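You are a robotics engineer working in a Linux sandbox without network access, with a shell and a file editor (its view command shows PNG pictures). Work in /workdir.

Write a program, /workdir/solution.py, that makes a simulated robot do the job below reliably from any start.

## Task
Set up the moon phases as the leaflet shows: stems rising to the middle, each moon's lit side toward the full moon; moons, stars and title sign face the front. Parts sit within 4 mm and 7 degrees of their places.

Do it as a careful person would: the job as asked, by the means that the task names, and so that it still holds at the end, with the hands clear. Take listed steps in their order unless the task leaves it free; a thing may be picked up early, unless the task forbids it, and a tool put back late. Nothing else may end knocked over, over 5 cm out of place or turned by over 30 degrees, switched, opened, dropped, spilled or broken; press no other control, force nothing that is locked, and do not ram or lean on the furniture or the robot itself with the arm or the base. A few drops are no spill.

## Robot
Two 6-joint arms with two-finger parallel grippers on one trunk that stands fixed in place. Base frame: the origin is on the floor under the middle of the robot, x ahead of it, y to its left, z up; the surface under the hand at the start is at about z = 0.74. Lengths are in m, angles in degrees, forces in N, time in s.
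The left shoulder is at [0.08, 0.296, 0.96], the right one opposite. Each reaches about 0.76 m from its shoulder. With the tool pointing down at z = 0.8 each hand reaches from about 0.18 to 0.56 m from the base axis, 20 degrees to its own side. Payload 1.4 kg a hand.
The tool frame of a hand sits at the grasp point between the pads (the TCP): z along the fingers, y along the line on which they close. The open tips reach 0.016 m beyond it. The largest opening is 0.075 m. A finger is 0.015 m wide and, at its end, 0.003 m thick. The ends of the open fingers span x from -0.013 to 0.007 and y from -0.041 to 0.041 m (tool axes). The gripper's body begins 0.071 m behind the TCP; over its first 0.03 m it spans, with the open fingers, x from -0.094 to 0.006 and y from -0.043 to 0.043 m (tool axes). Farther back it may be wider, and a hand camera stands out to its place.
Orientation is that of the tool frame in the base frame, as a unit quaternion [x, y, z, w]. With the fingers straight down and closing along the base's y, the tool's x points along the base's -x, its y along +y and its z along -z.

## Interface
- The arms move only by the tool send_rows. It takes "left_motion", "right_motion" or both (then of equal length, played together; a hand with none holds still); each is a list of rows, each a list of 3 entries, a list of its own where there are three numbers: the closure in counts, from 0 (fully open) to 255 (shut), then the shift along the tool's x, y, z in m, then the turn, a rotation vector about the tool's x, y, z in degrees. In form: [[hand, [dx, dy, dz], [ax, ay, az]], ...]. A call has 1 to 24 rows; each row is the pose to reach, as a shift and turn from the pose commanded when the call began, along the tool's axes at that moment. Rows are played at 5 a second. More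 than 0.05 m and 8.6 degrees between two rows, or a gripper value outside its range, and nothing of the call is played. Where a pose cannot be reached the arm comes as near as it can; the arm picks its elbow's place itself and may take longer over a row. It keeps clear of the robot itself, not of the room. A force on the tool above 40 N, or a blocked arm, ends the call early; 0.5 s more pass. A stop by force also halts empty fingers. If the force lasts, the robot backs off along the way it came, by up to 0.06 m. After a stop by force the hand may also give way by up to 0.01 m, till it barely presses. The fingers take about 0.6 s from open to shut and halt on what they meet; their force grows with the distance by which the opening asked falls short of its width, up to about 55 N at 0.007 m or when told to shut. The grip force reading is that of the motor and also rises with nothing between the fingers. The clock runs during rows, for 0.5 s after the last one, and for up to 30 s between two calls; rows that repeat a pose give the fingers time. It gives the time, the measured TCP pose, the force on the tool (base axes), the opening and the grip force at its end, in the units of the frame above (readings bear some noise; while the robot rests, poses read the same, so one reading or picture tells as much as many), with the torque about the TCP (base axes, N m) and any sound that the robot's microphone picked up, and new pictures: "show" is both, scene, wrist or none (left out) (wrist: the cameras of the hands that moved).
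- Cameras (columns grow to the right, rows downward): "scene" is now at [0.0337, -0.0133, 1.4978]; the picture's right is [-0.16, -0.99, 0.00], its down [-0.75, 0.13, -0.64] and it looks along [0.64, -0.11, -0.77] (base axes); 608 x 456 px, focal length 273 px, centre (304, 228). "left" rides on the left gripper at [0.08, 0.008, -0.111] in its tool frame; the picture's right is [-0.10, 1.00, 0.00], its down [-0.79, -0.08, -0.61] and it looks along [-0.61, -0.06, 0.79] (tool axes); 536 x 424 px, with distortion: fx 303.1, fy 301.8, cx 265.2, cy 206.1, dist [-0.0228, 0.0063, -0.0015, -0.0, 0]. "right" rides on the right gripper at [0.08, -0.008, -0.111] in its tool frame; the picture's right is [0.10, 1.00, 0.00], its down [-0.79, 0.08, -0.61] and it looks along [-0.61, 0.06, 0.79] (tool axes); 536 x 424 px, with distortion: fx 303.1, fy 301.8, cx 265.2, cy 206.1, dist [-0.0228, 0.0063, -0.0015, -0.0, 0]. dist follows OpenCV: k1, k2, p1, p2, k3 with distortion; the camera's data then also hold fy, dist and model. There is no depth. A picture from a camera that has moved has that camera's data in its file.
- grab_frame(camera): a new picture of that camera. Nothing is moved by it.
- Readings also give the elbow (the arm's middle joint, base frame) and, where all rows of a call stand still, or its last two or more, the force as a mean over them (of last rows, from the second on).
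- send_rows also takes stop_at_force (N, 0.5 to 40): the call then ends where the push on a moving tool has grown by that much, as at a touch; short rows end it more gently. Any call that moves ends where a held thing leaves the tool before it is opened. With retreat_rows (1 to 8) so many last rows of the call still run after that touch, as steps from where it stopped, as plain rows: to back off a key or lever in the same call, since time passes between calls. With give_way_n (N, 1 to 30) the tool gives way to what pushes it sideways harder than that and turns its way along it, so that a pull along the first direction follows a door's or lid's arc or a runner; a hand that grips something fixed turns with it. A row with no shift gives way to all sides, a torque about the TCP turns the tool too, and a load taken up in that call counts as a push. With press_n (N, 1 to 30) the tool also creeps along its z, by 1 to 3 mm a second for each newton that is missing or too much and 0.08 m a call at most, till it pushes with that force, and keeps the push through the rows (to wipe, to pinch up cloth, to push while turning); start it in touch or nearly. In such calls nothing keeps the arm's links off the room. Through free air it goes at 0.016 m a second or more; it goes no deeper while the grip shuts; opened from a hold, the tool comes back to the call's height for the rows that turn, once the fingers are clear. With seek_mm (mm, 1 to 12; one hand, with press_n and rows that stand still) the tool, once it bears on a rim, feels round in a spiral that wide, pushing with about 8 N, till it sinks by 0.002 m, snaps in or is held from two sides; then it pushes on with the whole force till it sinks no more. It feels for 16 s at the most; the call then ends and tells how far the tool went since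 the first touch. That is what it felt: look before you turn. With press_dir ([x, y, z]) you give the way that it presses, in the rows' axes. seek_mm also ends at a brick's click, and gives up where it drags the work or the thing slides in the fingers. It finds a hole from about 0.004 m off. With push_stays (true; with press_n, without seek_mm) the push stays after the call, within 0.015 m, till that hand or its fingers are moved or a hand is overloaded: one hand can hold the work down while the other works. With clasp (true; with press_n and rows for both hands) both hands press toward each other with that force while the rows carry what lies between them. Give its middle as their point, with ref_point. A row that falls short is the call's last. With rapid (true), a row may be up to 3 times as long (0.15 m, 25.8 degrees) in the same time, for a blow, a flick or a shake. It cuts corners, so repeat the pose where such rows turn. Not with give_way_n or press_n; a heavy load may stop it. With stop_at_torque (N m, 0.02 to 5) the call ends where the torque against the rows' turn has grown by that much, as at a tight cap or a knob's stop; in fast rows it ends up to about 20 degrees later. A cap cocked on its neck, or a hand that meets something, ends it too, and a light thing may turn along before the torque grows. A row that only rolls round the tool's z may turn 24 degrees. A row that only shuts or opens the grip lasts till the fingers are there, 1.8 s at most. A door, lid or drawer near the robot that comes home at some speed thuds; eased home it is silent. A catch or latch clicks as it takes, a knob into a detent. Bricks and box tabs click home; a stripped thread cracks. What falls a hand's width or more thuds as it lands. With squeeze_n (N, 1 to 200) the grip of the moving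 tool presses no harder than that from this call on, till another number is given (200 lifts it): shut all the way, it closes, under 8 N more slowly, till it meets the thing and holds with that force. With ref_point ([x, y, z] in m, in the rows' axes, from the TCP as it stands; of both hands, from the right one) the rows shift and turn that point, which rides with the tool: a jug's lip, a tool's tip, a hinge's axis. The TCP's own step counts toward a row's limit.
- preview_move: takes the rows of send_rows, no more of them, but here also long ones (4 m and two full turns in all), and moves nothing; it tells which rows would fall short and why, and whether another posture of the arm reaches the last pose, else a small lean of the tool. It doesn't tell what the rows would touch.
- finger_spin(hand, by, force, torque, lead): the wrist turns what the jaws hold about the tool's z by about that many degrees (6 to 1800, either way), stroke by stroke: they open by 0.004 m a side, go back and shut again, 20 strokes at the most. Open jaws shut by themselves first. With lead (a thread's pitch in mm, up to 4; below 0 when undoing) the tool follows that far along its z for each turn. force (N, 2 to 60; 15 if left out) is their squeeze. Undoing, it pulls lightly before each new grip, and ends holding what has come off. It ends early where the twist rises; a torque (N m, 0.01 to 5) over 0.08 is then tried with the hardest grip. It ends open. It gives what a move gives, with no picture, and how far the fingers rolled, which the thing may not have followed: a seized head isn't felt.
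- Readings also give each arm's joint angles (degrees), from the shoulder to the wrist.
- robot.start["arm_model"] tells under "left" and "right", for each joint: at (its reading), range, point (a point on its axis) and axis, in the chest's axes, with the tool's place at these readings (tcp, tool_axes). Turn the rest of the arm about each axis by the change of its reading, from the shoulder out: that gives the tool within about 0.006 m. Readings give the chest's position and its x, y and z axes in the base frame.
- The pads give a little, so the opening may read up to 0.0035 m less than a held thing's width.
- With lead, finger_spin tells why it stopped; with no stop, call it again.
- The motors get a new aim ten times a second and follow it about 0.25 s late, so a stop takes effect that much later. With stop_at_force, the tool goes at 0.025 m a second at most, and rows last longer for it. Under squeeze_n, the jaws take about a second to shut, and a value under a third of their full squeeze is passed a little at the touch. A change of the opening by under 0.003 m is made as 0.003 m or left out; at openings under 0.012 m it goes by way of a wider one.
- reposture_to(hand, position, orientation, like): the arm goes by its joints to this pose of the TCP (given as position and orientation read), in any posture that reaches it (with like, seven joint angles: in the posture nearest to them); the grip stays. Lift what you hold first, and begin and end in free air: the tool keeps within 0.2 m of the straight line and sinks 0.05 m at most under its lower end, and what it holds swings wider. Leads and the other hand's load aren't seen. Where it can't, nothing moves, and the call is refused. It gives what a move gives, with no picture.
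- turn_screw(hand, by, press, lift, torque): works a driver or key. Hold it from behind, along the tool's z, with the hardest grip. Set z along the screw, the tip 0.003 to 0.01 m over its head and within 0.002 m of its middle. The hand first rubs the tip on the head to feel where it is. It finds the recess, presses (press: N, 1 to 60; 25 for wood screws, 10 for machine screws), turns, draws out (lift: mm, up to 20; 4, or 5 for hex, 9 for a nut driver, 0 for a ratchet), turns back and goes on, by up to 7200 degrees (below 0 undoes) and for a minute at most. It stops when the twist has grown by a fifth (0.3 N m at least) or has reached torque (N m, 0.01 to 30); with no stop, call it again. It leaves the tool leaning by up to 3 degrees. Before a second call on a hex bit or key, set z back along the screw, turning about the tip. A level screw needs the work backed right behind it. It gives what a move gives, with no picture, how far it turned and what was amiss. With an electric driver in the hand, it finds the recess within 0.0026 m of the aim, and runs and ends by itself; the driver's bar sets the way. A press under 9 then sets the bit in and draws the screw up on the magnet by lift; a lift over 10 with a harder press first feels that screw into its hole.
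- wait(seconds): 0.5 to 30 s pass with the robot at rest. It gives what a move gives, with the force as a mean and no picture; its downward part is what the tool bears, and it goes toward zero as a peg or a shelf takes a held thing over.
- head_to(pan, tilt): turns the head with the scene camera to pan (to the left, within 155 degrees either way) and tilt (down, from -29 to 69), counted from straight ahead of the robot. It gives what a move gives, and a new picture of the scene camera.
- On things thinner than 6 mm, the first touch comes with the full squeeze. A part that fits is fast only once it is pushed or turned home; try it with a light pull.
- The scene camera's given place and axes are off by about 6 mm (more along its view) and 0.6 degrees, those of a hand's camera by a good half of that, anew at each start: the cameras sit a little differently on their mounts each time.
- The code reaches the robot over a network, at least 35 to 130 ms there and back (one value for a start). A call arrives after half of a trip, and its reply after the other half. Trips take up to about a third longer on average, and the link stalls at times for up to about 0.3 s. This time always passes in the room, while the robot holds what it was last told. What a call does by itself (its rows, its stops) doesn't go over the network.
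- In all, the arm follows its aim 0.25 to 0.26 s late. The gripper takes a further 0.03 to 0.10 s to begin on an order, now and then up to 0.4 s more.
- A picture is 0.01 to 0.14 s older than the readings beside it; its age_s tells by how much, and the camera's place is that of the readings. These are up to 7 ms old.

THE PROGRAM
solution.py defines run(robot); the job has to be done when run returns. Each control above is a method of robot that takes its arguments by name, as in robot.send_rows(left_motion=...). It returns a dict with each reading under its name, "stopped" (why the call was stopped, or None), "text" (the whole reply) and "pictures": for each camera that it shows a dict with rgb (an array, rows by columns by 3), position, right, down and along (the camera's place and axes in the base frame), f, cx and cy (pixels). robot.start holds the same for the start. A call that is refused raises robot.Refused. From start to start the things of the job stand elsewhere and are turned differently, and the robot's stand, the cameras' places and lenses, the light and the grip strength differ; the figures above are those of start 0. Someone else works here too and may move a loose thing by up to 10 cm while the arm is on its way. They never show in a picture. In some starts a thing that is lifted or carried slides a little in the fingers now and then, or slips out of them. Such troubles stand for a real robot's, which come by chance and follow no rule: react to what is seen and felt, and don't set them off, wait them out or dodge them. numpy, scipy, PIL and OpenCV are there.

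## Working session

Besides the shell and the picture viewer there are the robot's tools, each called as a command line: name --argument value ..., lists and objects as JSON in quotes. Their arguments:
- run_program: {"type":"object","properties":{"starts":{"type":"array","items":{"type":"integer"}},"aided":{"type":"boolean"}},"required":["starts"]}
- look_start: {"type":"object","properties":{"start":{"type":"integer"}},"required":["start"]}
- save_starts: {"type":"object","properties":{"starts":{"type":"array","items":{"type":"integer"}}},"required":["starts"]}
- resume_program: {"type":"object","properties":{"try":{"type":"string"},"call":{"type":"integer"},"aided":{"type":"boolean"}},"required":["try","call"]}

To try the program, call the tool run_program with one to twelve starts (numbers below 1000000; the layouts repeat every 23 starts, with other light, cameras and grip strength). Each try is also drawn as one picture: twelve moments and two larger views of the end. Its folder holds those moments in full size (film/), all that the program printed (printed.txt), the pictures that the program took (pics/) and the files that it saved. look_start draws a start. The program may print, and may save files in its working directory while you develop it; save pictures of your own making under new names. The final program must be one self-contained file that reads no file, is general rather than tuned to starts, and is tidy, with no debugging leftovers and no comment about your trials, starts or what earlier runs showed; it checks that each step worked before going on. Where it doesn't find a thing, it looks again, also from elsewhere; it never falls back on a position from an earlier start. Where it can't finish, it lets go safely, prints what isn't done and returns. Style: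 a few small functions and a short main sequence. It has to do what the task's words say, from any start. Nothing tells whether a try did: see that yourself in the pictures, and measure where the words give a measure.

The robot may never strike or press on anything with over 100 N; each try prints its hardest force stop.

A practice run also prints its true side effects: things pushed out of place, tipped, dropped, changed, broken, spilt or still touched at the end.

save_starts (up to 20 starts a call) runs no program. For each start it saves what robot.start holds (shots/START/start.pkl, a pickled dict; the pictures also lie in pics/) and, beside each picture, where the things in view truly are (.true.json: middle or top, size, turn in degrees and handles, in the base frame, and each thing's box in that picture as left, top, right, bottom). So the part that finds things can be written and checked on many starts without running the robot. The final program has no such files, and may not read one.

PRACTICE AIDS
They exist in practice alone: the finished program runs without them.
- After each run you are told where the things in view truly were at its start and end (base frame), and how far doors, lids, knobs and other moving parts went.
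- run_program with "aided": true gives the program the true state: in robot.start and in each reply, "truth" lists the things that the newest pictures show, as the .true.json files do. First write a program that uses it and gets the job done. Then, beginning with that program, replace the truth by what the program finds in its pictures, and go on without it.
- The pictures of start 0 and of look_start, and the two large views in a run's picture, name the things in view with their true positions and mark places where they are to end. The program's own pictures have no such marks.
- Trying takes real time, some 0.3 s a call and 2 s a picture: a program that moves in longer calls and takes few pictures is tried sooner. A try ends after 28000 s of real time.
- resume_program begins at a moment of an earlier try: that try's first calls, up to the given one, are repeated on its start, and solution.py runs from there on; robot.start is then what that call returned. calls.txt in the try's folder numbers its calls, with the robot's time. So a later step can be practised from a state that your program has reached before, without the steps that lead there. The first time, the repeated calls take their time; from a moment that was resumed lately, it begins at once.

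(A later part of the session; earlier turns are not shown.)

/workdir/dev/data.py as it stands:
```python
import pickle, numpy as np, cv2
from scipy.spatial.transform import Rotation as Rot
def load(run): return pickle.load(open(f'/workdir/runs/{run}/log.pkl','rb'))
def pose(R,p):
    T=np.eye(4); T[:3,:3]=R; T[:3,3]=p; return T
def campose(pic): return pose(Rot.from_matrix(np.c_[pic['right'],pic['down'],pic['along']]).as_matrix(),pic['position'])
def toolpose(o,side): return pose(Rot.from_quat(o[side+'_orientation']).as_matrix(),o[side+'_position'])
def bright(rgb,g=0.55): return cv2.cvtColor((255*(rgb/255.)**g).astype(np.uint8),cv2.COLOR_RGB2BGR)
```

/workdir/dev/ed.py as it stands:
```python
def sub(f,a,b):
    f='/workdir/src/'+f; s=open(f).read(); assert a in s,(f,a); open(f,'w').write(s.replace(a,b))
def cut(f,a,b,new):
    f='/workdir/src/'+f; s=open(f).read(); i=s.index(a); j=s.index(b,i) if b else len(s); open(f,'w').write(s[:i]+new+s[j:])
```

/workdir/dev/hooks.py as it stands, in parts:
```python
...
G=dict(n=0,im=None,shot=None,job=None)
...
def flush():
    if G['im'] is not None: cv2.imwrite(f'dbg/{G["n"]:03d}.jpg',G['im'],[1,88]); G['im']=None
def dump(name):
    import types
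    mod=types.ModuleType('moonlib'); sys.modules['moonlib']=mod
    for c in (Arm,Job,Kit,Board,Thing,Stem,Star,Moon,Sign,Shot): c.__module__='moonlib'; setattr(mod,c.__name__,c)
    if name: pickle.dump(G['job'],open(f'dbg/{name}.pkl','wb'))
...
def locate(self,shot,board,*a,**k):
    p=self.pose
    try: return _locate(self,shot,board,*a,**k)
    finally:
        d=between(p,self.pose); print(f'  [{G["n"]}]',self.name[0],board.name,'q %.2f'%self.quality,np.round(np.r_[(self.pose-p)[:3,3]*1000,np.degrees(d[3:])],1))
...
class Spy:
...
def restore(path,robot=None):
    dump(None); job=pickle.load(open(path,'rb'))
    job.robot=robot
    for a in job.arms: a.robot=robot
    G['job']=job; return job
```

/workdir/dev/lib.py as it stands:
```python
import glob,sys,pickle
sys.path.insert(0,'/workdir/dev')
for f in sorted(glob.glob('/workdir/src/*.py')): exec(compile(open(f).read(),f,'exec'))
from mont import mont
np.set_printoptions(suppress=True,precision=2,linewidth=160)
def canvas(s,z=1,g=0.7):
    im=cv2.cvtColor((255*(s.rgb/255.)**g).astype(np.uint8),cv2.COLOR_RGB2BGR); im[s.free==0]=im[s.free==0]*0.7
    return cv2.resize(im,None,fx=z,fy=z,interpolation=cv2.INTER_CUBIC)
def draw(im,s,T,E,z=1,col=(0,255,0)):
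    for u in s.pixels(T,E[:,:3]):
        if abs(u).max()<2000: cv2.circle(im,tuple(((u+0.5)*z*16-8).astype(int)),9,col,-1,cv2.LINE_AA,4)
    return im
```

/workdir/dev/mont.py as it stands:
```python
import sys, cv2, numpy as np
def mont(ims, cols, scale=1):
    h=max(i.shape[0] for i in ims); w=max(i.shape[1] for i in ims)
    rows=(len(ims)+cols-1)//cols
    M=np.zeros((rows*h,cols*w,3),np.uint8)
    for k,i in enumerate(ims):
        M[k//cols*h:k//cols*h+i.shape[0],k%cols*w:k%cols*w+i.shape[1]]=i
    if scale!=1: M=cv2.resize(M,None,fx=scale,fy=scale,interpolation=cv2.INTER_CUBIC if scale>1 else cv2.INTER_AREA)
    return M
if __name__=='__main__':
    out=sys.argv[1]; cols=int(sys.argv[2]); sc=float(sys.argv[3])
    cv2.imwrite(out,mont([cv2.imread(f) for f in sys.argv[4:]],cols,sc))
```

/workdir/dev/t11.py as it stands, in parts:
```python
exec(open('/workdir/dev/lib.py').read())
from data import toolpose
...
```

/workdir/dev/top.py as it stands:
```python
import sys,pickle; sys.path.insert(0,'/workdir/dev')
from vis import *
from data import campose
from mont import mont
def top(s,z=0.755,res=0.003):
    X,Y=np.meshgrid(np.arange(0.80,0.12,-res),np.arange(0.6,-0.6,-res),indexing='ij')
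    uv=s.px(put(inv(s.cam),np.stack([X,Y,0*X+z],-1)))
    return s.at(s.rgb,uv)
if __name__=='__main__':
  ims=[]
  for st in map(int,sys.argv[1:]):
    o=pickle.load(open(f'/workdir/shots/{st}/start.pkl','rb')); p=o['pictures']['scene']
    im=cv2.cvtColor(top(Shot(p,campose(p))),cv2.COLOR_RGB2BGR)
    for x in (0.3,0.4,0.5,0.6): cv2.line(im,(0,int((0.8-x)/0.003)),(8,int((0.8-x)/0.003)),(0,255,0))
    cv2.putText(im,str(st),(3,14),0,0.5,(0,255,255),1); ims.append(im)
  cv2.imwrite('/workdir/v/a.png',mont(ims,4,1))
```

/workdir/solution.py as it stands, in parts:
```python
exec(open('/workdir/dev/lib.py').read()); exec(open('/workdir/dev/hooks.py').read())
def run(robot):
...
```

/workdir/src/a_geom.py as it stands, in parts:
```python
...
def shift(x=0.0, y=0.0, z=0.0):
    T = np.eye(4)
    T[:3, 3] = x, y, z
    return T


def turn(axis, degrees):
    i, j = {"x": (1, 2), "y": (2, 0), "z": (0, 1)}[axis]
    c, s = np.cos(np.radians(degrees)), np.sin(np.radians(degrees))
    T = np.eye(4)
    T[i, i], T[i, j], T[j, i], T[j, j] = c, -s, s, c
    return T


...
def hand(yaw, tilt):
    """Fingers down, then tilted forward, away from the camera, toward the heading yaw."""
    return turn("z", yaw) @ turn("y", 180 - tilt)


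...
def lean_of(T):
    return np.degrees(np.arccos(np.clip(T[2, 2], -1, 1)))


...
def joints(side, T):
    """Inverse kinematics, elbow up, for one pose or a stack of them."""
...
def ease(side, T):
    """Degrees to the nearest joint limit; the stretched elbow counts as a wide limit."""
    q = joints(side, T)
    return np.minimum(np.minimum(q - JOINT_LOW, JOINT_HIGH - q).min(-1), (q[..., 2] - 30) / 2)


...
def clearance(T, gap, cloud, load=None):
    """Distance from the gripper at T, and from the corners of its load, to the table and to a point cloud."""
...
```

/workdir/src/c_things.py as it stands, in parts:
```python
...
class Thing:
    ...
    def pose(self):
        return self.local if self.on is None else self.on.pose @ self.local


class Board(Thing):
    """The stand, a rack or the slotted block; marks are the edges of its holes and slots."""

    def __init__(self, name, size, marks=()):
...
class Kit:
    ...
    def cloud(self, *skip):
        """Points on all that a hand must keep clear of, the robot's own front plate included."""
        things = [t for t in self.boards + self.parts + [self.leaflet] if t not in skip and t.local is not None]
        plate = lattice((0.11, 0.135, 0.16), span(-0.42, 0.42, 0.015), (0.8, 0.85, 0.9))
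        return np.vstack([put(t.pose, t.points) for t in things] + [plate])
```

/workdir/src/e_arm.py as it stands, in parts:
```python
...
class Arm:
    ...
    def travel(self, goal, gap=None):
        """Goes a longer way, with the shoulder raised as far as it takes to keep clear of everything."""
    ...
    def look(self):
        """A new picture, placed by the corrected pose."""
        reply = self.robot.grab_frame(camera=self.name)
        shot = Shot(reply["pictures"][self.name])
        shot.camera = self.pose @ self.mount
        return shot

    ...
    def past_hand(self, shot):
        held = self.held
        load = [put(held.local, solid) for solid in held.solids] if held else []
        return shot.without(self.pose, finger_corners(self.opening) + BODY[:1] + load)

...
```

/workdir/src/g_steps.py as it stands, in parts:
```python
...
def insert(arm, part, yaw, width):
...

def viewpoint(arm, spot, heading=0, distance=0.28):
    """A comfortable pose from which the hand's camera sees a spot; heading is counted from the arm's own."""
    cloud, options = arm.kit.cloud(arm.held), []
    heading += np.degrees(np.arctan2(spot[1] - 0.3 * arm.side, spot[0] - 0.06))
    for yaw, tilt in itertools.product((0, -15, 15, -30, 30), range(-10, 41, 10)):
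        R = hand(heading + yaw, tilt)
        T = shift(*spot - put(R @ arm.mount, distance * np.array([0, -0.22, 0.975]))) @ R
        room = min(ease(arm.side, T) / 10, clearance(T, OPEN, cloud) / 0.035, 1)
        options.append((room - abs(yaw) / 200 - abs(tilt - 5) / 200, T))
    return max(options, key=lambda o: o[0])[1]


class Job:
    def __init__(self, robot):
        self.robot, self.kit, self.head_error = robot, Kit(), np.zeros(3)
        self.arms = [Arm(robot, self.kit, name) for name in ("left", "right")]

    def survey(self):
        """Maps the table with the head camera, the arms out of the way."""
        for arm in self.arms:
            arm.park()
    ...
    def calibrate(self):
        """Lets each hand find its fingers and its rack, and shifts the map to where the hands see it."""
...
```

View /workdir/v/a.png

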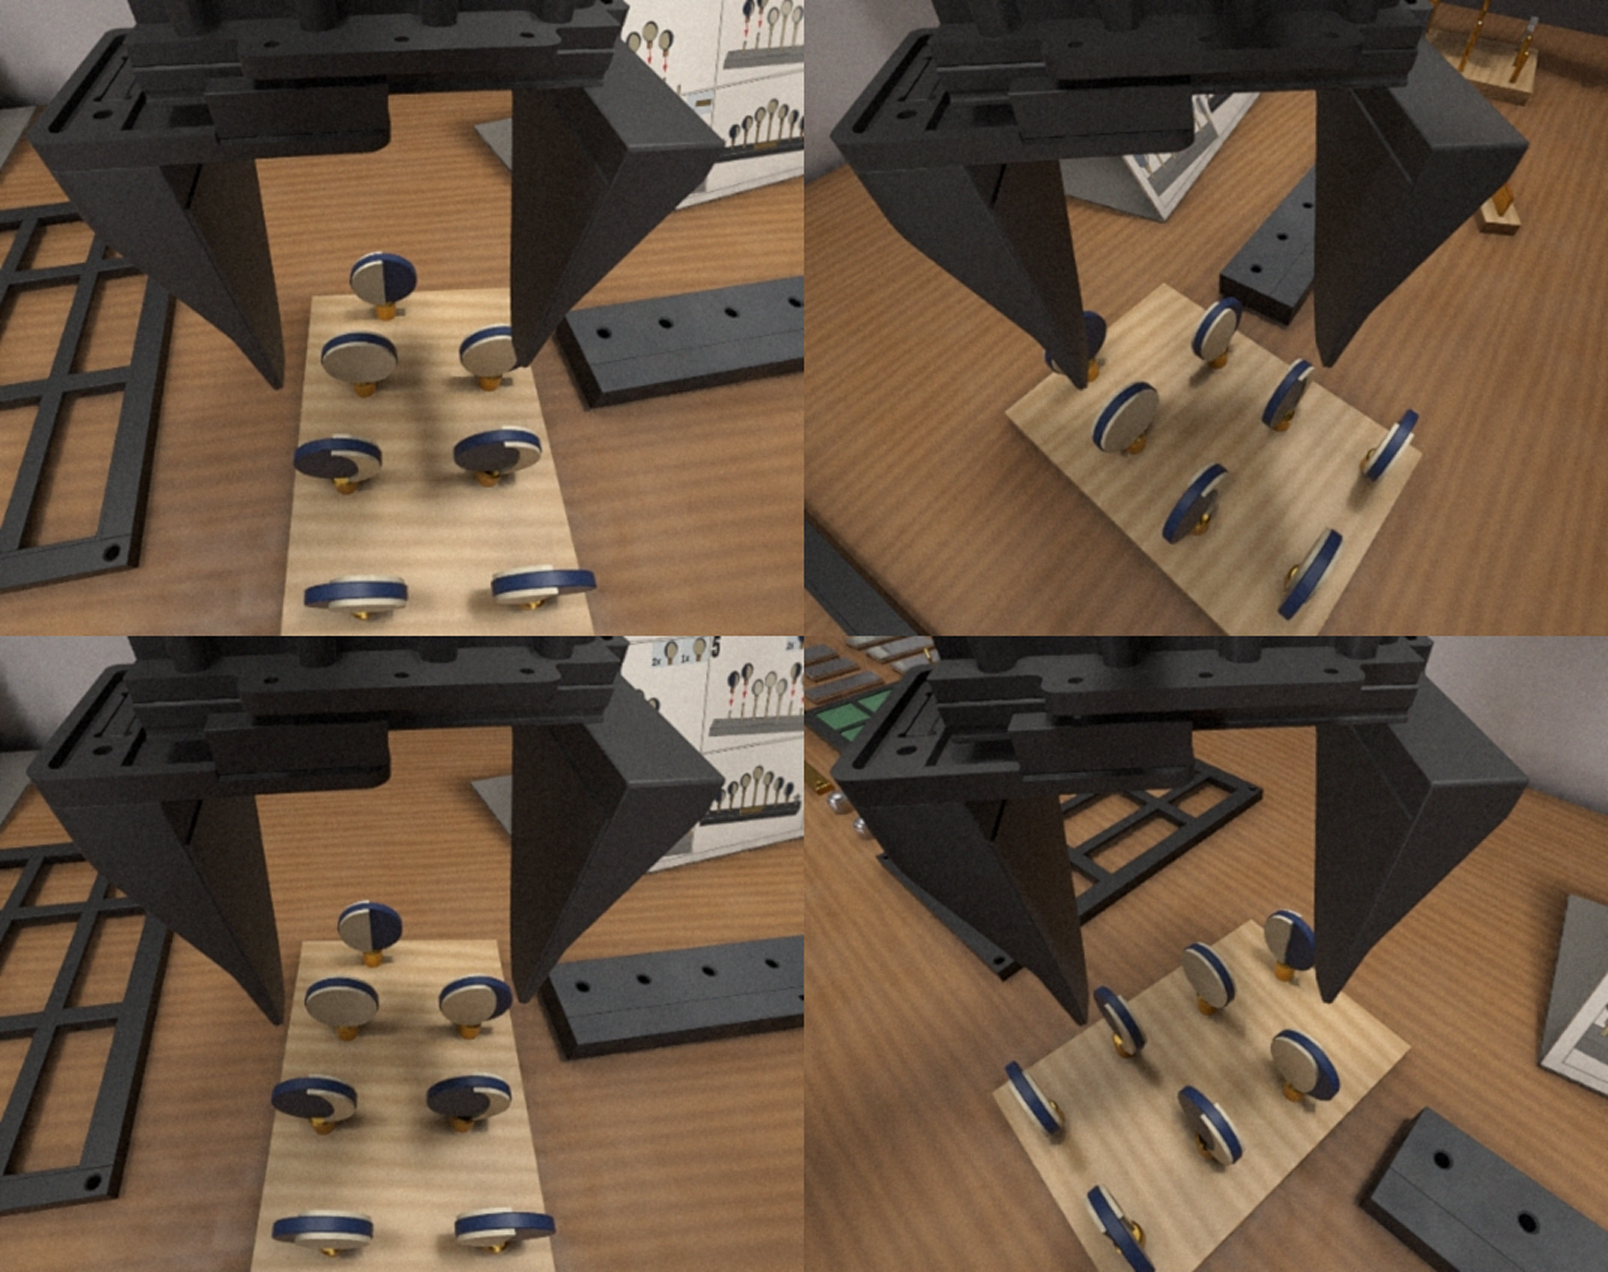

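```bash
cd /workdir; python dev/top.py 5 7 8 9 12 13 15 16 17 19 20 3 1 4 22 0
```

```text
(no output)
```

View /workdir/v/a.png

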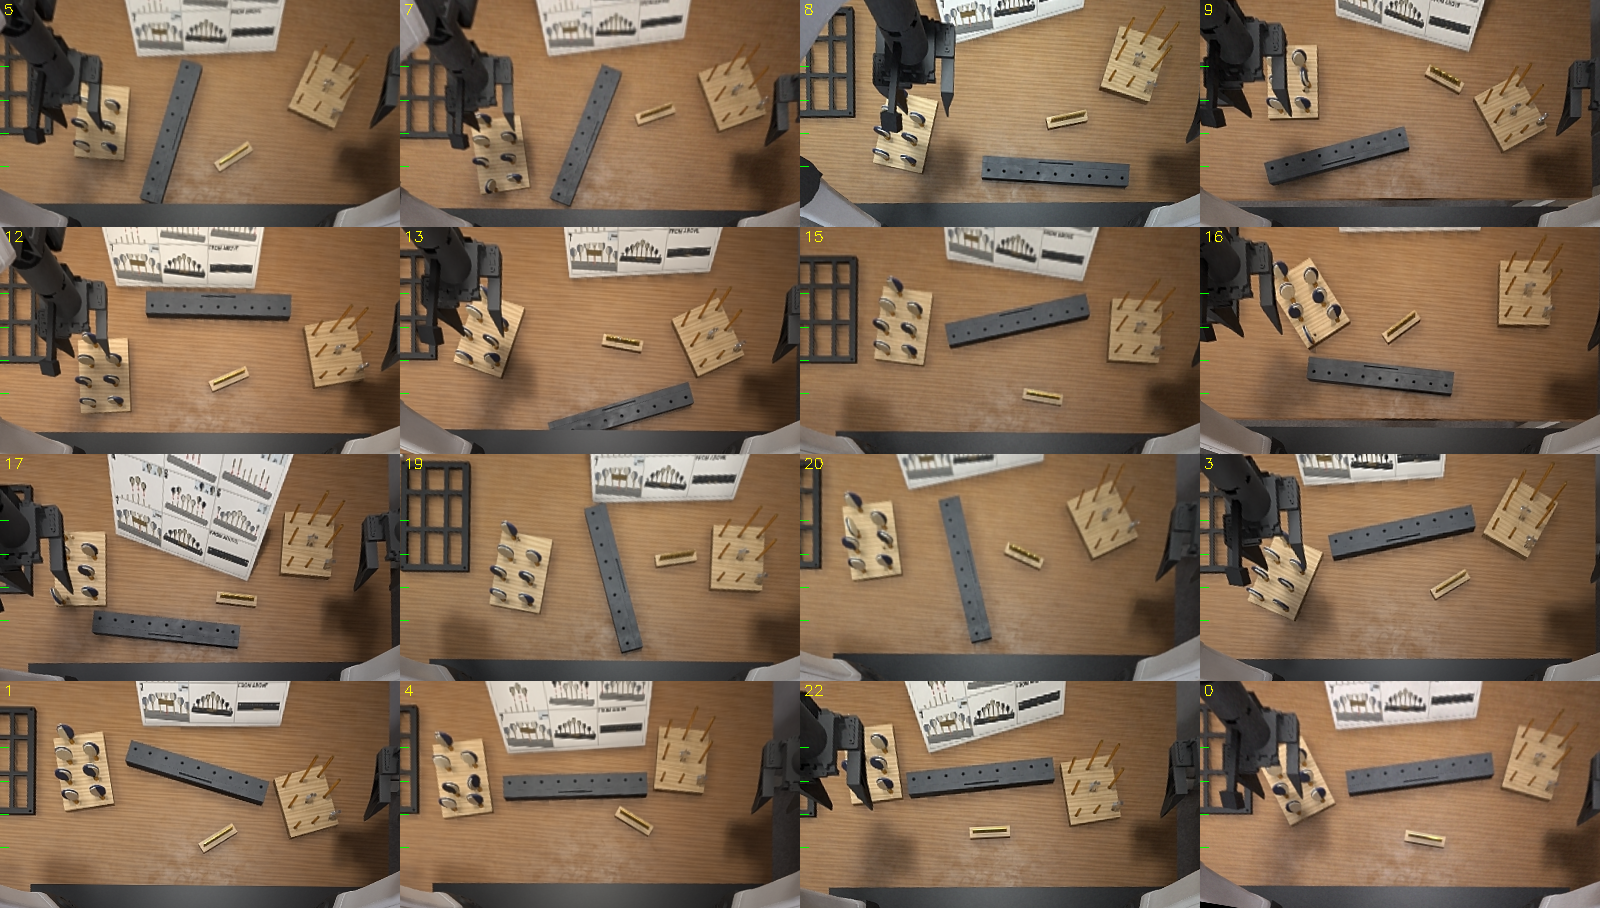

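```bash
cd /workdir; cat > /tmp/e.py <<'EOF'
import sys; sys.path.insert(0,'/workdir/dev')
from ed import *
sub('c_things.py','''        return self.local if self.on is None else self.on.pose @ self.local
''','''        return self.local if self.on is None else self.on.pose @ self.local

    @property
    def known(self):
        return self.local is not None and getattr(self.on, "known", True)
''')
sub('c_things.py','if t not in skip and t.local is not None]','if t not in skip and t.known]')
cut('g_steps.py','def viewpoint','class Job','''def viewpoint(arm, spot, heading=0, tilt=5, distance=0.28):
    """A comfortable pose from which the hand's camera sees a spot; heading is counted from the arm's own."""
    cloud, options = arm.kit.cloud(arm.held), []
    heading += np.degrees(np.arctan2(spot[1] - 0.3 * arm.side, spot[0] - 0.06))
    for yaw, lean, extra in itertools.product((0, -15, 15, -30, 30), range(-10, 51, 10), (0, 0.04, 0.08)):
        R = hand(heading + yaw, lean)
        T = shift(*spot - put(R @ arm.mount, (distance + extra) * np.array([0, -0.22, 0.975]))) @ R
        room = min(ease(arm.side, T) / 10, clearance(T, OPEN, cloud) / 0.03, 1)
        options.append((room - abs(yaw) / 200 - abs(lean - tilt) / 200 - extra, T))
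    return max(options, key=lambda o: o[0])[1]


''')
EOF
python /tmp/e.py; cat > /tmp/t.py <<'EOF'
exec(open('/workdir/dev/lib.py').read()); exec(open('/workdir/dev/hooks.py').read())
job=restore('/workdir/runs/011_start2/dbg/005.pkl'); kit=job.kit
for xy in [(0.44,0.29),(0.33,0.3),(0.55,0.33)]:
  kit.moon_rack.local[:2,3]=xy
  for a,h,t in [(0,0,25),(0,-35,25),(0,35,25),(1,0,30)]:
    arm=job.arms[a]; spot=put(kit.moon_rack.pose,[0,0,0.04]); T=viewpoint(arm,spot,h,t,0.26); c=(T@arm.mount)[:3,3]-spot
    print(xy,a,h,t,'ease %.0f clear %.3f'%(ease(arm.side,T),clearance(T,OPEN,kit.cloud())),'tilt %.0f'%lean_of(T@turn('y',180)),'view head %.0f from vert %.0f d %.2f'%(np.degrees(np.arctan2(-c[1],-c[0])),np.degrees(np.arccos(c[2]/norm(c))),norm(c)),joints(arm.side,T).round())
EOF
cd /tmp; python /tmp/t.py
```

```text
(0.44, 0.29) 0 0 25 ease 46 clear 0.050 tilt 20 view head -5 from vert 45 d 0.26 [ -1.   3. 122.  34.   0.   1.]
(0.44, 0.29) 0 -35 25 ease 43 clear 0.050 tilt 20 view head -40 from vert 45 d 0.26 [  8.   9. 115.  41.  14.  43.]
(0.44, 0.29) 0 35 25 ease 43 clear 0.050 tilt 20 view head 30 from vert 45 d 0.26 [-10.   8. 117.  41. -14. -42.]
(0.44, 0.29) 1 0 30 ease 17 clear 0.050 tilt 40 view head 60 from vert 65 d 0.26 [57. 52. 64. 24. -0. -0.]
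(0.33, 0.3) 0 0 25 ease 31 clear 0.039 tilt 20 view head -3 from vert 45 d 0.26 [  1. -23. 144.  39.   0.   1.]
(0.33, 0.3) 0 -35 25 ease 37 clear 0.039 tilt 20 view head -38 from vert 45 d 0.26 [ 15. -15. 138.  44.  15.  48.]
(0.33, 0.3) 0 35 25 ease 36 clear 0.037 tilt 20 view head 32 from vert 45 d 0.26 [-13. -16. 139.  44. -15. -46.]
(0.33, 0.3) 1 0 30 ease 12 clear 0.041 tilt 30 view head 69 from vert 55 d 0.26 [65. 54. 53. 43. -0. -0.]
(0.55, 0.33) 0 0 25 ease 31 clear 0.050 tilt 20 view head 0 from vert 45 d 0.26 [ 4. 26. 93. 41.  0.  1.]
(0.55, 0.33) 0 -35 25 ease 27 clear 0.050 tilt 20 view head -35 from vert 45 d 0.26 [11. 32. 84. 49. 13. 40.]
(0.55, 0.33) 0 35 25 ease 28 clear 0.050 tilt 20 view head 35 from vert 45 d 0.26 [ -3.  31.  86.  48. -13. -39.]
(0.55, 0.33) 1 0 30 ease 16 clear 0.050 tilt 50 view head 54 from vert 75 d 0.30 [52. 58. 61. 11. -0. -0.]
```

```bash
cd /workdir; cat > solution.py <<'EOF'
exec(open('/workdir/dev/lib.py').read()); exec(open('/workdir/dev/hooks.py').read())
def run(robot):
    job=G['job']=Job(Spy(robot)); kit=job.kit
    try:
        job.survey(); job.calibrate()
        arm, rack, views = job.arms[0], kit.moon_rack, []
        for heading,tilt in ((-45,20), (0,30), (45,20)):
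            arm.travel(viewpoint(arm, put(rack.pose, [0, 0, 0.035]), heading, tilt), OPEN)
            shot = arm.look()
            arm.locate(shot, rack)
            views.append(arm.past_hand(shot))
        job.views=views
    finally: flush(); dump('end')
EOF
```

```text
(no output)
```

run_program --starts '[3,5,7,8,9,13,16,17]' --aided true

```text
start 3: the program crashed; ended at 16 s after 7 calls; force stops 0; side effects: none; picture: runs/012_start3/film.png
truly, at the start (base frame, m): slate stand middle [0.558, -0.003, 0.753], turned -78.0 degrees; shortest stem middle [0.542, -0.321, 0.769], turned 61.0 degrees; crescent moon middle [0.391, 0.325, 0.783], turned -113.0 degrees; short stem middle [0.626, -0.305, 0.78], turned 61.0 degrees; half moon middle [0.523, 0.328, 0.783], turned 67.0 degrees; tall stem middle [0.628, -0.433, 0.791], turned 61.0 degrees; gibbous moon middle [0.363, 0.413, 0.783], turned -113.0 degrees; tallest stem middle [0.656, -0.385, 0.802], turned 61.0 degrees; full moon middle [0.474, 0.365, 0.783], turned -113.0 degrees; tall stem middle [0.572, -0.401, 0.791], turned 61.0 degrees; gibbous moon middle [0.442, 0.292, 0.783], turned 67.0 degrees; short stem middle [0.683, -0.337, 0.78], turned 61.0 degrees; half moon middle [0.332, 0.339, 0.783], turned 67.0 degrees; shortest stem middle [0.569, -0.273, 0.769], turned 61.0 degrees; crescent moon middle [0.422, 0.398, 0.783], turned -113.0 degrees; star pin middle [0.515, -0.369, 0.772], turned -119.0 degrees
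truly, at the end (base frame, m): slate stand middle [0.558, -0.003, 0.753], turned -78.0 degrees; crescent moon middle [0.391, 0.325, 0.783], turned -113.0 degrees; short stem middle [0.626, -0.305, 0.78], turned 61.0 degrees; half moon middle [0.523, 0.328, 0.783], turned 67.0 degrees; tall stem middle [0.628, -0.433, 0.791], turned 61.0 degrees; gibbous moon middle [0.363, 0.413, 0.783], turned -113.0 degrees; tallest stem middle [0.656, -0.385, 0.802], turned 61.0 degrees; full moon middle [0.474, 0.365, 0.783], turned -113.0 degrees; tall stem middle [0.572, -0.401, 0.791], turned 61.0 degrees; gibbous moon middle [0.442, 0.292, 0.783], turned 67.0 degrees; short stem middle [0.683, -0.337, 0.78], turned 61.0 degrees; half moon middle [0.332, 0.339, 0.783], turned 67.0 degrees; crescent moon middle [0.422, 0.398, 0.783], turned -113.0 degrees; star pin middle [0.515, -0.369, 0.772], turned -119.0 degrees; star pin middle [0.599, -0.353, 0.772], turned -119.0 degrees; title sign middle [0.409, -0.147, 0.76], turned -59.0 degrees
True
  [2] l moon rack q 0.89 [ 3.2  2.9  1.4  1.9 -3.5 -2.3]
Traceback (most recent call last):
  File "solution.py", line 5, in run
    job.survey(); job.calibrate()
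                  ~~~~~~~~~~~~~^^
  File "/workdir/src/g_steps.py", line 139, in calibrate
    arm.travel(viewpoint(arm, put(rack.pose, [0, 0, 0.02])), OPEN)
    ~~~~~~~~~~^^^^^^^^^^^^^^^^^^^^^^^^^^^^^^^^^^^^^^^^^^^^^^^^^^^^
  File "/workdir/src/e_arm.py", line 119, in travel
    self.play(aims + aims[-1:], gap)
    ~~~~~~~~~^^^^^^^^^^^^^^^^^^^^^^^
  File "/workdir/src/e_arm.py", line 59, in play
    raise Setback(f"the {self.name} arm was stopped: {reply['stopped'] or 'out of reach'}")
<run_path>.Setback: the right arm was stopped: stopped in row 8 (right hand): the arm was blocked (forearm on something outside); the commanded pose is now the measured one

start 5: the program ran to its end; ended at 28 s after 15 calls; force stops 0; side effects: none; picture: runs/012_start5/film.png
truly, at the start (base frame, m): slate stand middle [0.398, 0.085, 0.753], turned -17.0 degrees; shortest stem middle [0.466, -0.343, 0.769], turned 65.0 degrees; crescent moon middle [0.4, 0.262, 0.783], turned -94.0 degrees; short stem middle [0.548, -0.321, 0.78], turned 65.0 degrees; half moon middle [0.524, 0.308, 0.783], turned 86.0 degrees; tall stem middle [0.561, -0.448, 0.791], turned 65.0 degrees; gibbous moon middle [0.346, 0.337, 0.783], turned -94.0 degrees; tallest stem middle [0.584, -0.398, 0.802], turned 65.0 degrees; full moon middle [0.466, 0.327, 0.783], turned -94.0 degrees; tall stem middle [0.502, -0.421, 0.791], turned 65.0 degrees; gibbous moon middle [0.459, 0.248, 0.783], turned 86.0 degrees; short stem middle [0.607, -0.348, 0.78], turned 65.0 degrees; half moon middle [0.34, 0.257, 0.783], turned 86.0 degrees; crescent moon middle [0.407, 0.342, 0.783], turned -94.0 degrees; star pin middle [0.443, -0.393, 0.772], turned -115.0 degrees; star pin middle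 [0.525, -0.371, 0.772], turned -115.0 degrees
truly, at the end (base frame, m): slate stand middle [0.398, 0.085, 0.753], turned -17.0 degrees; shortest stem middle [0.466, -0.343, 0.769], turned 65.0 degrees; crescent moon middle [0.4, 0.262, 0.783], turned -94.0 degrees; short stem middle [0.548, -0.321, 0.78], turned 65.0 degrees; half moon middle [0.524, 0.308, 0.783], turned 86.0 degrees; tall stem middle [0.561, -0.448, 0.791], turned 65.0 degrees; gibbous moon middle [0.346, 0.337, 0.783], turned -94.0 degrees; tallest stem middle [0.584, -0.398, 0.802], turned 65.0 degrees; full moon middle [0.466, 0.327, 0.783], turned -94.0 degrees; tall stem middle [0.502, -0.421, 0.791], turned 65.0 degrees; gibbous moon middle [0.459, 0.248, 0.783], turned 86.0 degrees; short stem middle [0.607, -0.348, 0.78], turned 65.0 degrees; half moon middle [0.34, 0.257, 0.783], turned 86.0 degrees; shortest stem middle [0.489, -0.294, 0.769], turned 65.0 degrees; crescent moon middle [0.407, 0.342, 0.783], turned -94.0 degrees; star pin middle [0.443, -0.393, 0.772], turned -115.0 degrees
True
  [2] l moon rack q 0.82 [ 4.5  4.9  0.8 -0.1 -0.2  4.5]
True
  [4] r stem rack q 0.81 [ 3.6  2.3  1.6 -0.6  0.8  5.7]
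  [5] l moon rack q 0.69 [-0.8 -2.2 -1.1 -0.1 -0.3  0.2]
  [6] l moon rack q 0.60 [-0.2  0.8  0.7 -0.4  0.1 -0. ]
  [7] l moon rack q 0.78 [ 0.2  0.5  0.6 -0.  -0.1  0.1]

start 7: the program crashed; ended at 24 s after 12 calls; force stops 0; side effects: none; picture: runs/012_start7/film.png
truly, at the start (base frame, m): slate stand middle [0.404, 0.044, 0.753], turned -21.0 degrees; shortest stem middle [0.473, -0.42, 0.769], turned 111.0 degrees; crescent moon middle [0.323, 0.264, 0.783], turned -82.0 degrees; short stem middle [0.514, -0.346, 0.78], turned 111.0 degrees; half moon middle [0.434, 0.336, 0.783], turned 98.0 degrees; tall stem middle [0.614, -0.426, 0.791], turned 111.0 degrees; gibbous moon middle [0.24, 0.314, 0.783], turned -23.0 degrees; tallest stem middle [0.595, -0.375, 0.802], turned 111.0 degrees; full moon middle [0.372, 0.342, 0.783], turned -82.0 degrees; tall stem middle [0.553, -0.449, 0.791], turned 111.0 degrees; gibbous moon middle [0.384, 0.263, 0.783], turned 98.0 degrees; short stem middle [0.575, -0.323, 0.78], turned 111.0 degrees; half moon middle [0.265, 0.245, 0.783], turned 98.0 degrees; shortest stem middle [0.454, -0.369, 0.769], turned 111.0 degrees; crescent moon middle [0.311, 0.343, 0.783], turned -82.0 degrees; star pin middle [0.492, -0.472, 0.772], turned -69.0 degrees
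truly, at the end (base frame, m): slate stand middle [0.404, 0.044, 0.753], turned -21.0 degrees; shortest stem middle [0.473, -0.42, 0.769], turned 111.0 degrees; crescent moon middle [0.323, 0.264, 0.783], turned -82.0 degrees; short stem middle [0.514, -0.346, 0.78], turned 111.0 degrees; half moon middle [0.434, 0.336, 0.783], turned 98.0 degrees; tall stem middle [0.614, -0.426, 0.791], turned 111.0 degrees; gibbous moon middle [0.24, 0.314, 0.783], turned -23.0 degrees; tallest stem middle [0.595, -0.375, 0.802], turned 111.0 degrees; full moon middle [0.372, 0.342, 0.783], turned -82.0 degrees; tall stem middle [0.553, -0.449, 0.791], turned 111.0 degrees; gibbous moon middle [0.384, 0.263, 0.783], turned 98.0 degrees; short stem middle [0.575, -0.323, 0.78], turned 111.0 degrees; half moon middle [0.265, 0.245, 0.783], turned 98.0 degrees; shortest stem middle [0.454, -0.369, 0.769], turned 111.0 degrees; crescent moon middle [0.311, 0.343, 0.783], turned -82.0 degrees; star pin middle [0.492, -0.472, 0.772], turned -69.0 degrees
True
  [2] l moon rack q 0.84 [-5.1  1.7 -0.  -0.1 -0.9 -1. ]
True
  [4] r stem rack q 0.82 [-16.5   0.4   1.8   0.3  -0.4  -2.7]
  [5] l moon rack q 0.73 [-4.5 -1.9  0.5 -0.6  0.3  0.2]
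Traceback (most recent call last):
  File "solution.py", line 8, in run
    arm.travel(viewpoint(arm, put(rack.pose, [0, 0, 0.035]), heading, tilt), OPEN)
    ~~~~~~~~~~^^^^^^^^^^^^^^^^^^^^^^^^^^^^^^^^^^^^^^^^^^^^^^^^^^^^^^^^^^^^^^^^^^^^
  File "/workdir/src/e_arm.py", line 119, in travel
    self.play(aims + aims[-1:], gap)
    ~~~~~~~~~^^^^^^^^^^^^^^^^^^^^^^^
  File "/workdir/src/e_arm.py", line 59, in play
    raise Setback(f"the {self.name} arm was stopped: {reply['stopped'] or 'out of reach'}")
<run_path>.Setback: the left arm was stopped: out of reach

start 8: the program crashed; ended at 26 s after 13 calls; force stops 0; side effects: none; picture: runs/012_start8/film.png
truly, at the start (base frame, m): slate stand middle [0.276, -0.151, 0.753], turned 86.0 degrees; shortest stem middle [0.528, -0.365, 0.769], turned 72.0 degrees; crescent moon middle [0.362, 0.266, 0.783], turned -103.0 degrees; short stem middle [0.606, -0.333, 0.78], turned 72.0 degrees; half moon middle [0.491, 0.293, 0.783], turned 77.0 degrees; tall stem middle [0.635, -0.457, 0.791], turned 72.0 degrees; gibbous moon middle [0.319, 0.347, 0.783], turned -103.0 degrees; tallest stem middle [0.651, -0.405, 0.802], turned 72.0 degrees; full moon middle [0.436, 0.321, 0.783], turned -103.0 degrees; tall stem middle [0.573, -0.438, 0.791], turned 72.0 degrees; gibbous moon middle [0.418, 0.243, 0.783], turned 77.0 degrees; short stem middle [0.668, -0.353, 0.78], turned 72.0 degrees; half moon middle [0.301, 0.269, 0.783], turned 77.0 degrees; shortest stem middle [0.544, -0.313, 0.769], turned 72.0 degrees; crescent moon middle [0.38, 0.344, 0.783], turned -103.0 degrees; star pin middle [0.511, -0.418, 0.772], turned -108.0 degrees
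truly, at the end (base frame, m): slate stand middle [0.276, -0.151, 0.753], turned 86.0 degrees; shortest stem middle [0.528, -0.365, 0.769], turned 72.0 degrees; crescent moon middle [0.362, 0.266, 0.783], turned -103.0 degrees; short stem middle [0.606, -0.333, 0.78], turned 72.0 degrees; half moon middle [0.491, 0.293, 0.783], turned 77.0 degrees; tall stem middle [0.635, -0.457, 0.791], turned 72.0 degrees; gibbous moon middle [0.319, 0.347, 0.783], turned -103.0 degrees; tallest stem middle [0.651, -0.405, 0.802], turned 72.0 degrees; full moon middle [0.436, 0.321, 0.783], turned -103.0 degrees; tall stem middle [0.573, -0.438, 0.791], turned 72.0 degrees; gibbous moon middle [0.418, 0.243, 0.783], turned 77.0 degrees; short stem middle [0.668, -0.353, 0.78], turned 72.0 degrees; half moon middle [0.301, 0.269, 0.783], turned 77.0 degrees; shortest stem middle [0.544, -0.313, 0.769], turned 72.0 degrees; crescent moon middle [0.38, 0.344, 0.783], turned -103.0 degrees; star pin middle [0.511, -0.418, 0.772], turned -108.0 degrees
True
  [2] l moon rack q 0.88 [ 8.7 -5.6  0.6 -1.1 -1.3  2.3]
True
  [4] r stem rack q 0.86 [ 12.1 -11.2  -3.7  -0.9   3.6  -0.6]
  [5] l moon rack q 0.65 [-2.  -3.6 -1.2 -0.   0.1  0. ]
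Traceback (most recent call last):
  File "solution.py", line 8, in run
    arm.travel(viewpoint(arm, put(rack.pose, [0, 0, 0.035]), heading, tilt), OPEN)
    ~~~~~~~~~~^^^^^^^^^^^^^^^^^^^^^^^^^^^^^^^^^^^^^^^^^^^^^^^^^^^^^^^^^^^^^^^^^^^^
  File "/workdir/src/e_arm.py", line 119, in travel
    self.play(aims + aims[-1:], gap)
    ~~~~~~~~~^^^^^^^^^^^^^^^^^^^^^^^
  File "/workdir/src/e_arm.py", line 59, in play
    raise Setback(f"the {self.name} arm was stopped: {reply['stopped'] or 'out of reach'}")
<run_path>.Setback: the left arm was stopped: out of reach

start 9: the program crashed; ended at 17 s after 8 calls; force stops 0; side effects: none; picture: runs/012_start9/film.png
truly, at the start (base frame, m): slate stand middle [0.338, 0.187, 0.753], turned -75.0 degrees; shortest stem middle [0.409, -0.365, 0.769], turned 118.0 degrees; crescent moon middle [0.551, 0.273, 0.783], turned 176.0 degrees; short stem middle [0.44, -0.286, 0.78], turned 118.0 degrees; half moon middle [0.655, 0.346, 0.783], turned 91.0 degrees; tall stem middle [0.55, -0.351, 0.791], turned 118.0 degrees; gibbous moon middle [0.475, 0.358, 0.783], turned -89.0 degrees; tallest stem middle [0.523, -0.303, 0.802], turned 118.0 degrees; full moon middle [0.595, 0.36, 0.783], turned -89.0 degrees; tall stem middle [0.492, -0.382, 0.791], turned 118.0 degrees; gibbous moon middle [0.606, 0.288, 0.783], turned 124.0 degrees; short stem middle [0.497, -0.255, 0.78], turned 118.0 degrees; half moon middle [0.476, 0.278, 0.783], turned 91.0 degrees; shortest stem middle [0.383, -0.317, 0.769], turned 118.0 degrees; crescent moon middle [0.54, 0.351, 0.783], turned 108.0 degrees; star pin middle [0.435, -0.413, 0.772], turned -62.0 degrees
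truly, at the end (base frame, m): slate stand middle [0.338, 0.187, 0.753], turned -75.0 degrees; shortest stem middle [0.409, -0.365, 0.769], turned 118.0 degrees; crescent moon middle [0.551, 0.273, 0.783], turned 176.0 degrees; short stem middle [0.44, -0.286, 0.78], turned 118.0 degrees; half moon middle [0.655, 0.346, 0.783], turned 91.0 degrees; tall stem middle [0.55, -0.351, 0.791], turned 118.0 degrees; gibbous moon middle [0.475, 0.358, 0.783], turned -89.0 degrees; tallest stem middle [0.523, -0.303, 0.802], turned 118.0 degrees; full moon middle [0.595, 0.36, 0.783], turned -89.0 degrees; tall stem middle [0.492, -0.382, 0.791], turned 118.0 degrees; gibbous moon middle [0.606, 0.288, 0.783], turned 124.0 degrees; short stem middle [0.497, -0.255, 0.78], turned 118.0 degrees; half moon middle [0.476, 0.278, 0.783], turned 91.0 degrees; shortest stem middle [0.383, -0.317, 0.769], turned 118.0 degrees; crescent moon middle [0.54, 0.351, 0.783], turned 108.0 degrees; star pin middle [0.435, -0.413, 0.772], turned -62.0 degrees
True
  [2] l moon rack q 0.91 [-7.4  2.4  0.1  0.5  0.3 -0.8]
Traceback (most recent call last):
  File "solution.py", line 5, in run
    job.survey(); job.calibrate()
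                  ~~~~~~~~~~~~~^^
  File "/workdir/src/g_steps.py", line 139, in calibrate
    arm.travel(viewpoint(arm, put(rack.pose, [0, 0, 0.02])), OPEN)
    ~~~~~~~~~~^^^^^^^^^^^^^^^^^^^^^^^^^^^^^^^^^^^^^^^^^^^^^^^^^^^^
  File "/workdir/src/e_arm.py", line 119, in travel
    self.play(aims + aims[-1:], gap)
    ~~~~~~~~~^^^^^^^^^^^^^^^^^^^^^^^
  File "/workdir/src/e_arm.py", line 59, in play
    raise Setback(f"the {self.name} arm was stopped: {reply['stopped'] or 'out of reach'}")
<run_path>.Setback: the right arm was stopped: stopped in row 8 (right hand): the arm was blocked; the commanded pose is now the measured one

start 13: the program ran to its end; ended at 28 s after 15 calls; force stops 0; side effects: lounge door was changed; picture: runs/012_start13/film.png
truly, at the start (base frame, m): slate stand middle [0.236, -0.057, 0.753], turned 106.0 degrees; shortest stem middle [0.401, -0.342, 0.769], turned 115.0 degrees; crescent moon middle [0.43, 0.314, 0.783], turned -109.0 degrees; short stem middle [0.436, -0.265, 0.78], turned 115.0 degrees; half moon middle [0.562, 0.328, 0.783], turned 71.0 degrees; tall stem middle [0.542, -0.337, 0.791], turned 115.0 degrees; gibbous moon middle [0.386, 0.389, 0.783], turned 78.0 degrees; tallest stem middle [0.519, -0.287, 0.802], turned 115.0 degrees; full moon middle [0.509, 0.361, 0.783], turned -109.0 degrees; tall stem middle [0.483, -0.364, 0.791], turned 115.0 degrees; gibbous moon middle [0.484, 0.286, 0.783], turned 71.0 degrees; short stem middle [0.495, -0.237, 0.78], turned 115.0 degrees; half moon middle [0.38, 0.31, 0.783], turned 102.0 degrees; shortest stem middle [0.378, -0.293, 0.769], turned 115.0 degrees; crescent moon middle [0.456, 0.39, 0.783], turned -109.0 degrees; star pin middle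 [0.424, -0.392, 0.772], turned -65.0 degrees
truly, at the end (base frame, m): slate stand middle [0.236, -0.057, 0.753], turned 106.0 degrees; shortest stem middle [0.401, -0.342, 0.769], turned 115.0 degrees; crescent moon middle [0.43, 0.314, 0.783], turned -109.0 degrees; short stem middle [0.436, -0.265, 0.78], turned 115.0 degrees; half moon middle [0.562, 0.328, 0.783], turned 71.0 degrees; tall stem middle [0.542, -0.337, 0.791], turned 115.0 degrees; gibbous moon middle [0.386, 0.389, 0.783], turned 78.0 degrees; tallest stem middle [0.519, -0.287, 0.802], turned 115.0 degrees; full moon middle [0.509, 0.361, 0.783], turned -109.0 degrees; tall stem middle [0.483, -0.364, 0.791], turned 115.0 degrees; gibbous moon middle [0.484, 0.286, 0.783], turned 71.0 degrees; short stem middle [0.495, -0.237, 0.78], turned 115.0 degrees; half moon middle [0.38, 0.31, 0.783], turned 102.0 degrees; shortest stem middle [0.378, -0.293, 0.769], turned 115.0 degrees; crescent moon middle [0.456, 0.39, 0.783], turned -109.0 degrees; star pin middle [0.424, -0.392, 0.772], turned -65.0 degrees
True
  [2] l moon rack q 0.86 [10.  -1.2  0.8 -0.5  0.1  0.5]
True
  [4] r stem rack q 0.75 [ 5.  -6.   0.5 -0.1 -0.5 -0.3]
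  [5] l moon rack q 0.81 [-1.4 -3.3 -0.9 -0.  -0.   0.2]
  [6] l moon rack q 0.74 [ 0.3  2.4  0.8  0.1  0.1 -0.4]
  [7] l moon rack q 0.92 [-0.7 -0.2 -0.3 -0.1 -0.6  0.2]

start 16: the program crashed; ended at 17 s after 8 calls; force stops 0; side effects: none; picture: runs/012_start16/film.png
truly, at the start (base frame, m): slate stand middle [0.336, 0.068, 0.753], turned 84.0 degrees; shortest stem middle [0.514, -0.356, 0.769], turned 89.0 degrees; crescent moon middle [0.546, 0.237, 0.783], turned -57.0 degrees; short stem middle [0.579, -0.302, 0.78], turned 89.0 degrees; half moon middle [0.616, 0.348, 0.783], turned 123.0 degrees; tall stem middle [0.643, -0.412, 0.791], turned 89.0 degrees; gibbous moon middle [0.437, 0.27, 0.783], turned 23.0 degrees; tallest stem middle [0.644, -0.357, 0.802], turned 89.0 degrees; full moon middle [0.558, 0.328, 0.783], turned -57.0 degrees; tall stem middle [0.578, -0.412, 0.791], turned 89.0 degrees; gibbous moon middle [0.601, 0.261, 0.783], turned 123.0 degrees; short stem middle [0.644, -0.302, 0.78], turned 89.0 degrees; half moon middle [0.501, 0.196, 0.783], turned 123.0 degrees; shortest stem middle [0.514, -0.301, 0.769], turned 89.0 degrees; crescent moon middle [0.502, 0.304, 0.783], turned -57.0 degrees; star pin middle [0.513, -0.411, 0.772], turned -91.0 degrees
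truly, at the end (base frame, m): slate stand middle [0.336, 0.068, 0.753], turned 84.0 degrees; crescent moon middle [0.546, 0.237, 0.783], turned -57.0 degrees; short stem middle [0.579, -0.302, 0.78], turned 89.0 degrees; half moon middle [0.616, 0.348, 0.783], turned 123.0 degrees; tall stem middle [0.643, -0.412, 0.791], turned 89.0 degrees; gibbous moon middle [0.437, 0.27, 0.783], turned 23.0 degrees; tallest stem middle [0.644, -0.357, 0.802], turned 89.0 degrees; full moon middle [0.558, 0.328, 0.783], turned -57.0 degrees; tall stem middle [0.578, -0.412, 0.791], turned 89.0 degrees; gibbous moon middle [0.601, 0.261, 0.783], turned 123.0 degrees; short stem middle [0.644, -0.302, 0.78], turned 89.0 degrees; half moon middle [0.501, 0.196, 0.783], turned 123.0 degrees; crescent moon middle [0.502, 0.304, 0.783], turned -57.0 degrees; star pin middle [0.513, -0.411, 0.772], turned -91.0 degrees; star pin middle [0.579, -0.357, 0.772], turned -91.0 degrees; title sign middle [0.485, 0.007, 0.76], turned -54.0 degrees
True
  [2] l moon rack q 0.93 [18.3 -5.2 -1.4  0.5  2.3 -3.8]
Traceback (most recent call last):
  File "solution.py", line 5, in run
    job.survey(); job.calibrate()
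                  ~~~~~~~~~~~~~^^
  File "/workdir/src/g_steps.py", line 139, in calibrate
    arm.travel(viewpoint(arm, put(rack.pose, [0, 0, 0.02])), OPEN)
    ~~~~~~~~~~^^^^^^^^^^^^^^^^^^^^^^^^^^^^^^^^^^^^^^^^^^^^^^^^^^^^
  File "/workdir/src/e_arm.py", line 119, in travel
    self.play(aims + aims[-1:], gap)
    ~~~~~~~~~^^^^^^^^^^^^^^^^^^^^^^^
  File "/workdir/src/e_arm.py", line 59, in play
    raise Setback(f"the {self.name} arm was stopped: {reply['stopped'] or 'out of reach'}")
<run_path>.Setback: the right arm was stopped: stopped in row 7 (right hand): the arm was blocked; the commanded pose is now the measured one

start 17: the program crashed; ended at 15 s after 7 calls; force stops 0; side effects: lounge door is still touched; picture: runs/012_start17/film.png
truly, at the start (base frame, m): slate stand middle [0.284, 0.096, 0.753], turned -96.0 degrees; shortest stem middle [0.472, -0.322, 0.769], turned 85.0 degrees; crescent moon middle [0.439, 0.317, 0.783], turned -90.0 degrees; short stem middle [0.541, -0.272, 0.78], turned 85.0 degrees; half moon middle [0.556, 0.393, 0.783], turned 2.0 degrees; tall stem middle [0.597, -0.387, 0.791], turned 85.0 degrees; gibbous moon middle [0.366, 0.399, 0.783], turned 19.0 degrees; tallest stem middle [0.601, -0.332, 0.802], turned 85.0 degrees; full moon middle [0.498, 0.387, 0.783], turned -90.0 degrees; tall stem middle [0.532, -0.382, 0.791], turned 85.0 degrees; gibbous moon middle [0.499, 0.307, 0.783], turned 90.0 degrees; short stem middle [0.606, -0.278, 0.78], turned 85.0 degrees; half moon middle [0.379, 0.306, 0.783], turned 90.0 degrees; shortest stem middle [0.476, -0.267, 0.769], turned 85.0 degrees; crescent moon middle [0.429, 0.384, 0.783], turned 8.0 degrees; star pin middle [0.467, -0.376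, 0.772], turned -95.0 degrees
truly, at the end (base frame, m): slate stand middle [0.284, 0.096, 0.753], turned -96.0 degrees; crescent moon middle [0.439, 0.317, 0.783], turned -90.0 degrees; short stem middle [0.541, -0.272, 0.78], turned 85.0 degrees; half moon middle [0.556, 0.393, 0.783], turned 2.0 degrees; tall stem middle [0.597, -0.387, 0.791], turned 85.0 degrees; gibbous moon middle [0.366, 0.399, 0.783], turned 19.0 degrees; tallest stem middle [0.601, -0.332, 0.802], turned 85.0 degrees; full moon middle [0.498, 0.387, 0.783], turned -90.0 degrees; tall stem middle [0.532, -0.382, 0.791], turned 85.0 degrees; gibbous moon middle [0.499, 0.307, 0.783], turned 90.0 degrees; short stem middle [0.606, -0.278, 0.78], turned 85.0 degrees; half moon middle [0.379, 0.306, 0.783], turned 90.0 degrees; crescent moon middle [0.429, 0.384, 0.783], turned 8.0 degrees; star pin middle [0.467, -0.376, 0.772], turned -95.0 degrees; star pin middle [0.536, -0.327, 0.772], turned -95.0 degrees; title sign middle [0.377, -0.113, 0.76], turned -96.0 degrees
True
  [2] l moon rack q 0.93 [-10.6  10.    0.8   0.7   0.1  -3.2]
Traceback (most recent call last):
  File "solution.py", line 5, in run
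    job.survey(); job.calibrate()
                  ~~~~~~~~~~~~~^^
  File "/workdir/src/g_steps.py", line 139, in calibrate
    arm.travel(viewpoint(arm, put(rack.pose, [0, 0, 0.02])), OPEN)
    ~~~~~~~~~~^^^^^^^^^^^^^^^^^^^^^^^^^^^^^^^^^^^^^^^^^^^^^^^^^^^^
  File "/workdir/src/e_arm.py", line 119, in travel
    self.play(aims + aims[-1:], gap)
    ~~~~~~~~~^^^^^^^^^^^^^^^^^^^^^^^
  File "/workdir/src/e_arm.py", line 59, in play
    raise Setback(f"the {self.name} arm was stopped: {reply['stopped'] or 'out of reach'}")
<run_path>.Setback: the right arm was stopped: stopped in row 4 (right hand): the arm was blocked; the commanded pose is now the measured one
```

```bash
cd /workdir; python dev/mont.py v/a.png 2 0.8 $(ls runs/012_start17/film/* | tail -2) $(ls runs/012_start13/film/* | tail -2); ls runs/012_start17/film; cat runs/012_start17/calls.txt | cut -c1-400;  cat runs/012_start7/calls.txt | cut -c1-600 | tail -3
```

```text
00_0s.png
01_0s.png
02_7s.png
03_7s.png
04_7s.png
05_8s.png
06_8s.png
07_13s.png
08_13s.png
09_13s.png
10_15s.png
11_15s.png
1 3.4 s send_rows
2 6.8 s send_rows
3 8.0 s head_to
4 12.9 s send_rows
5 13.0 s grab_frame
6 13.3 s grab_frame
7 14.9 s send_rows
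10 21.7 s send_rows
11 21.9 s grab_frame
12 24.0 s send_rows
```

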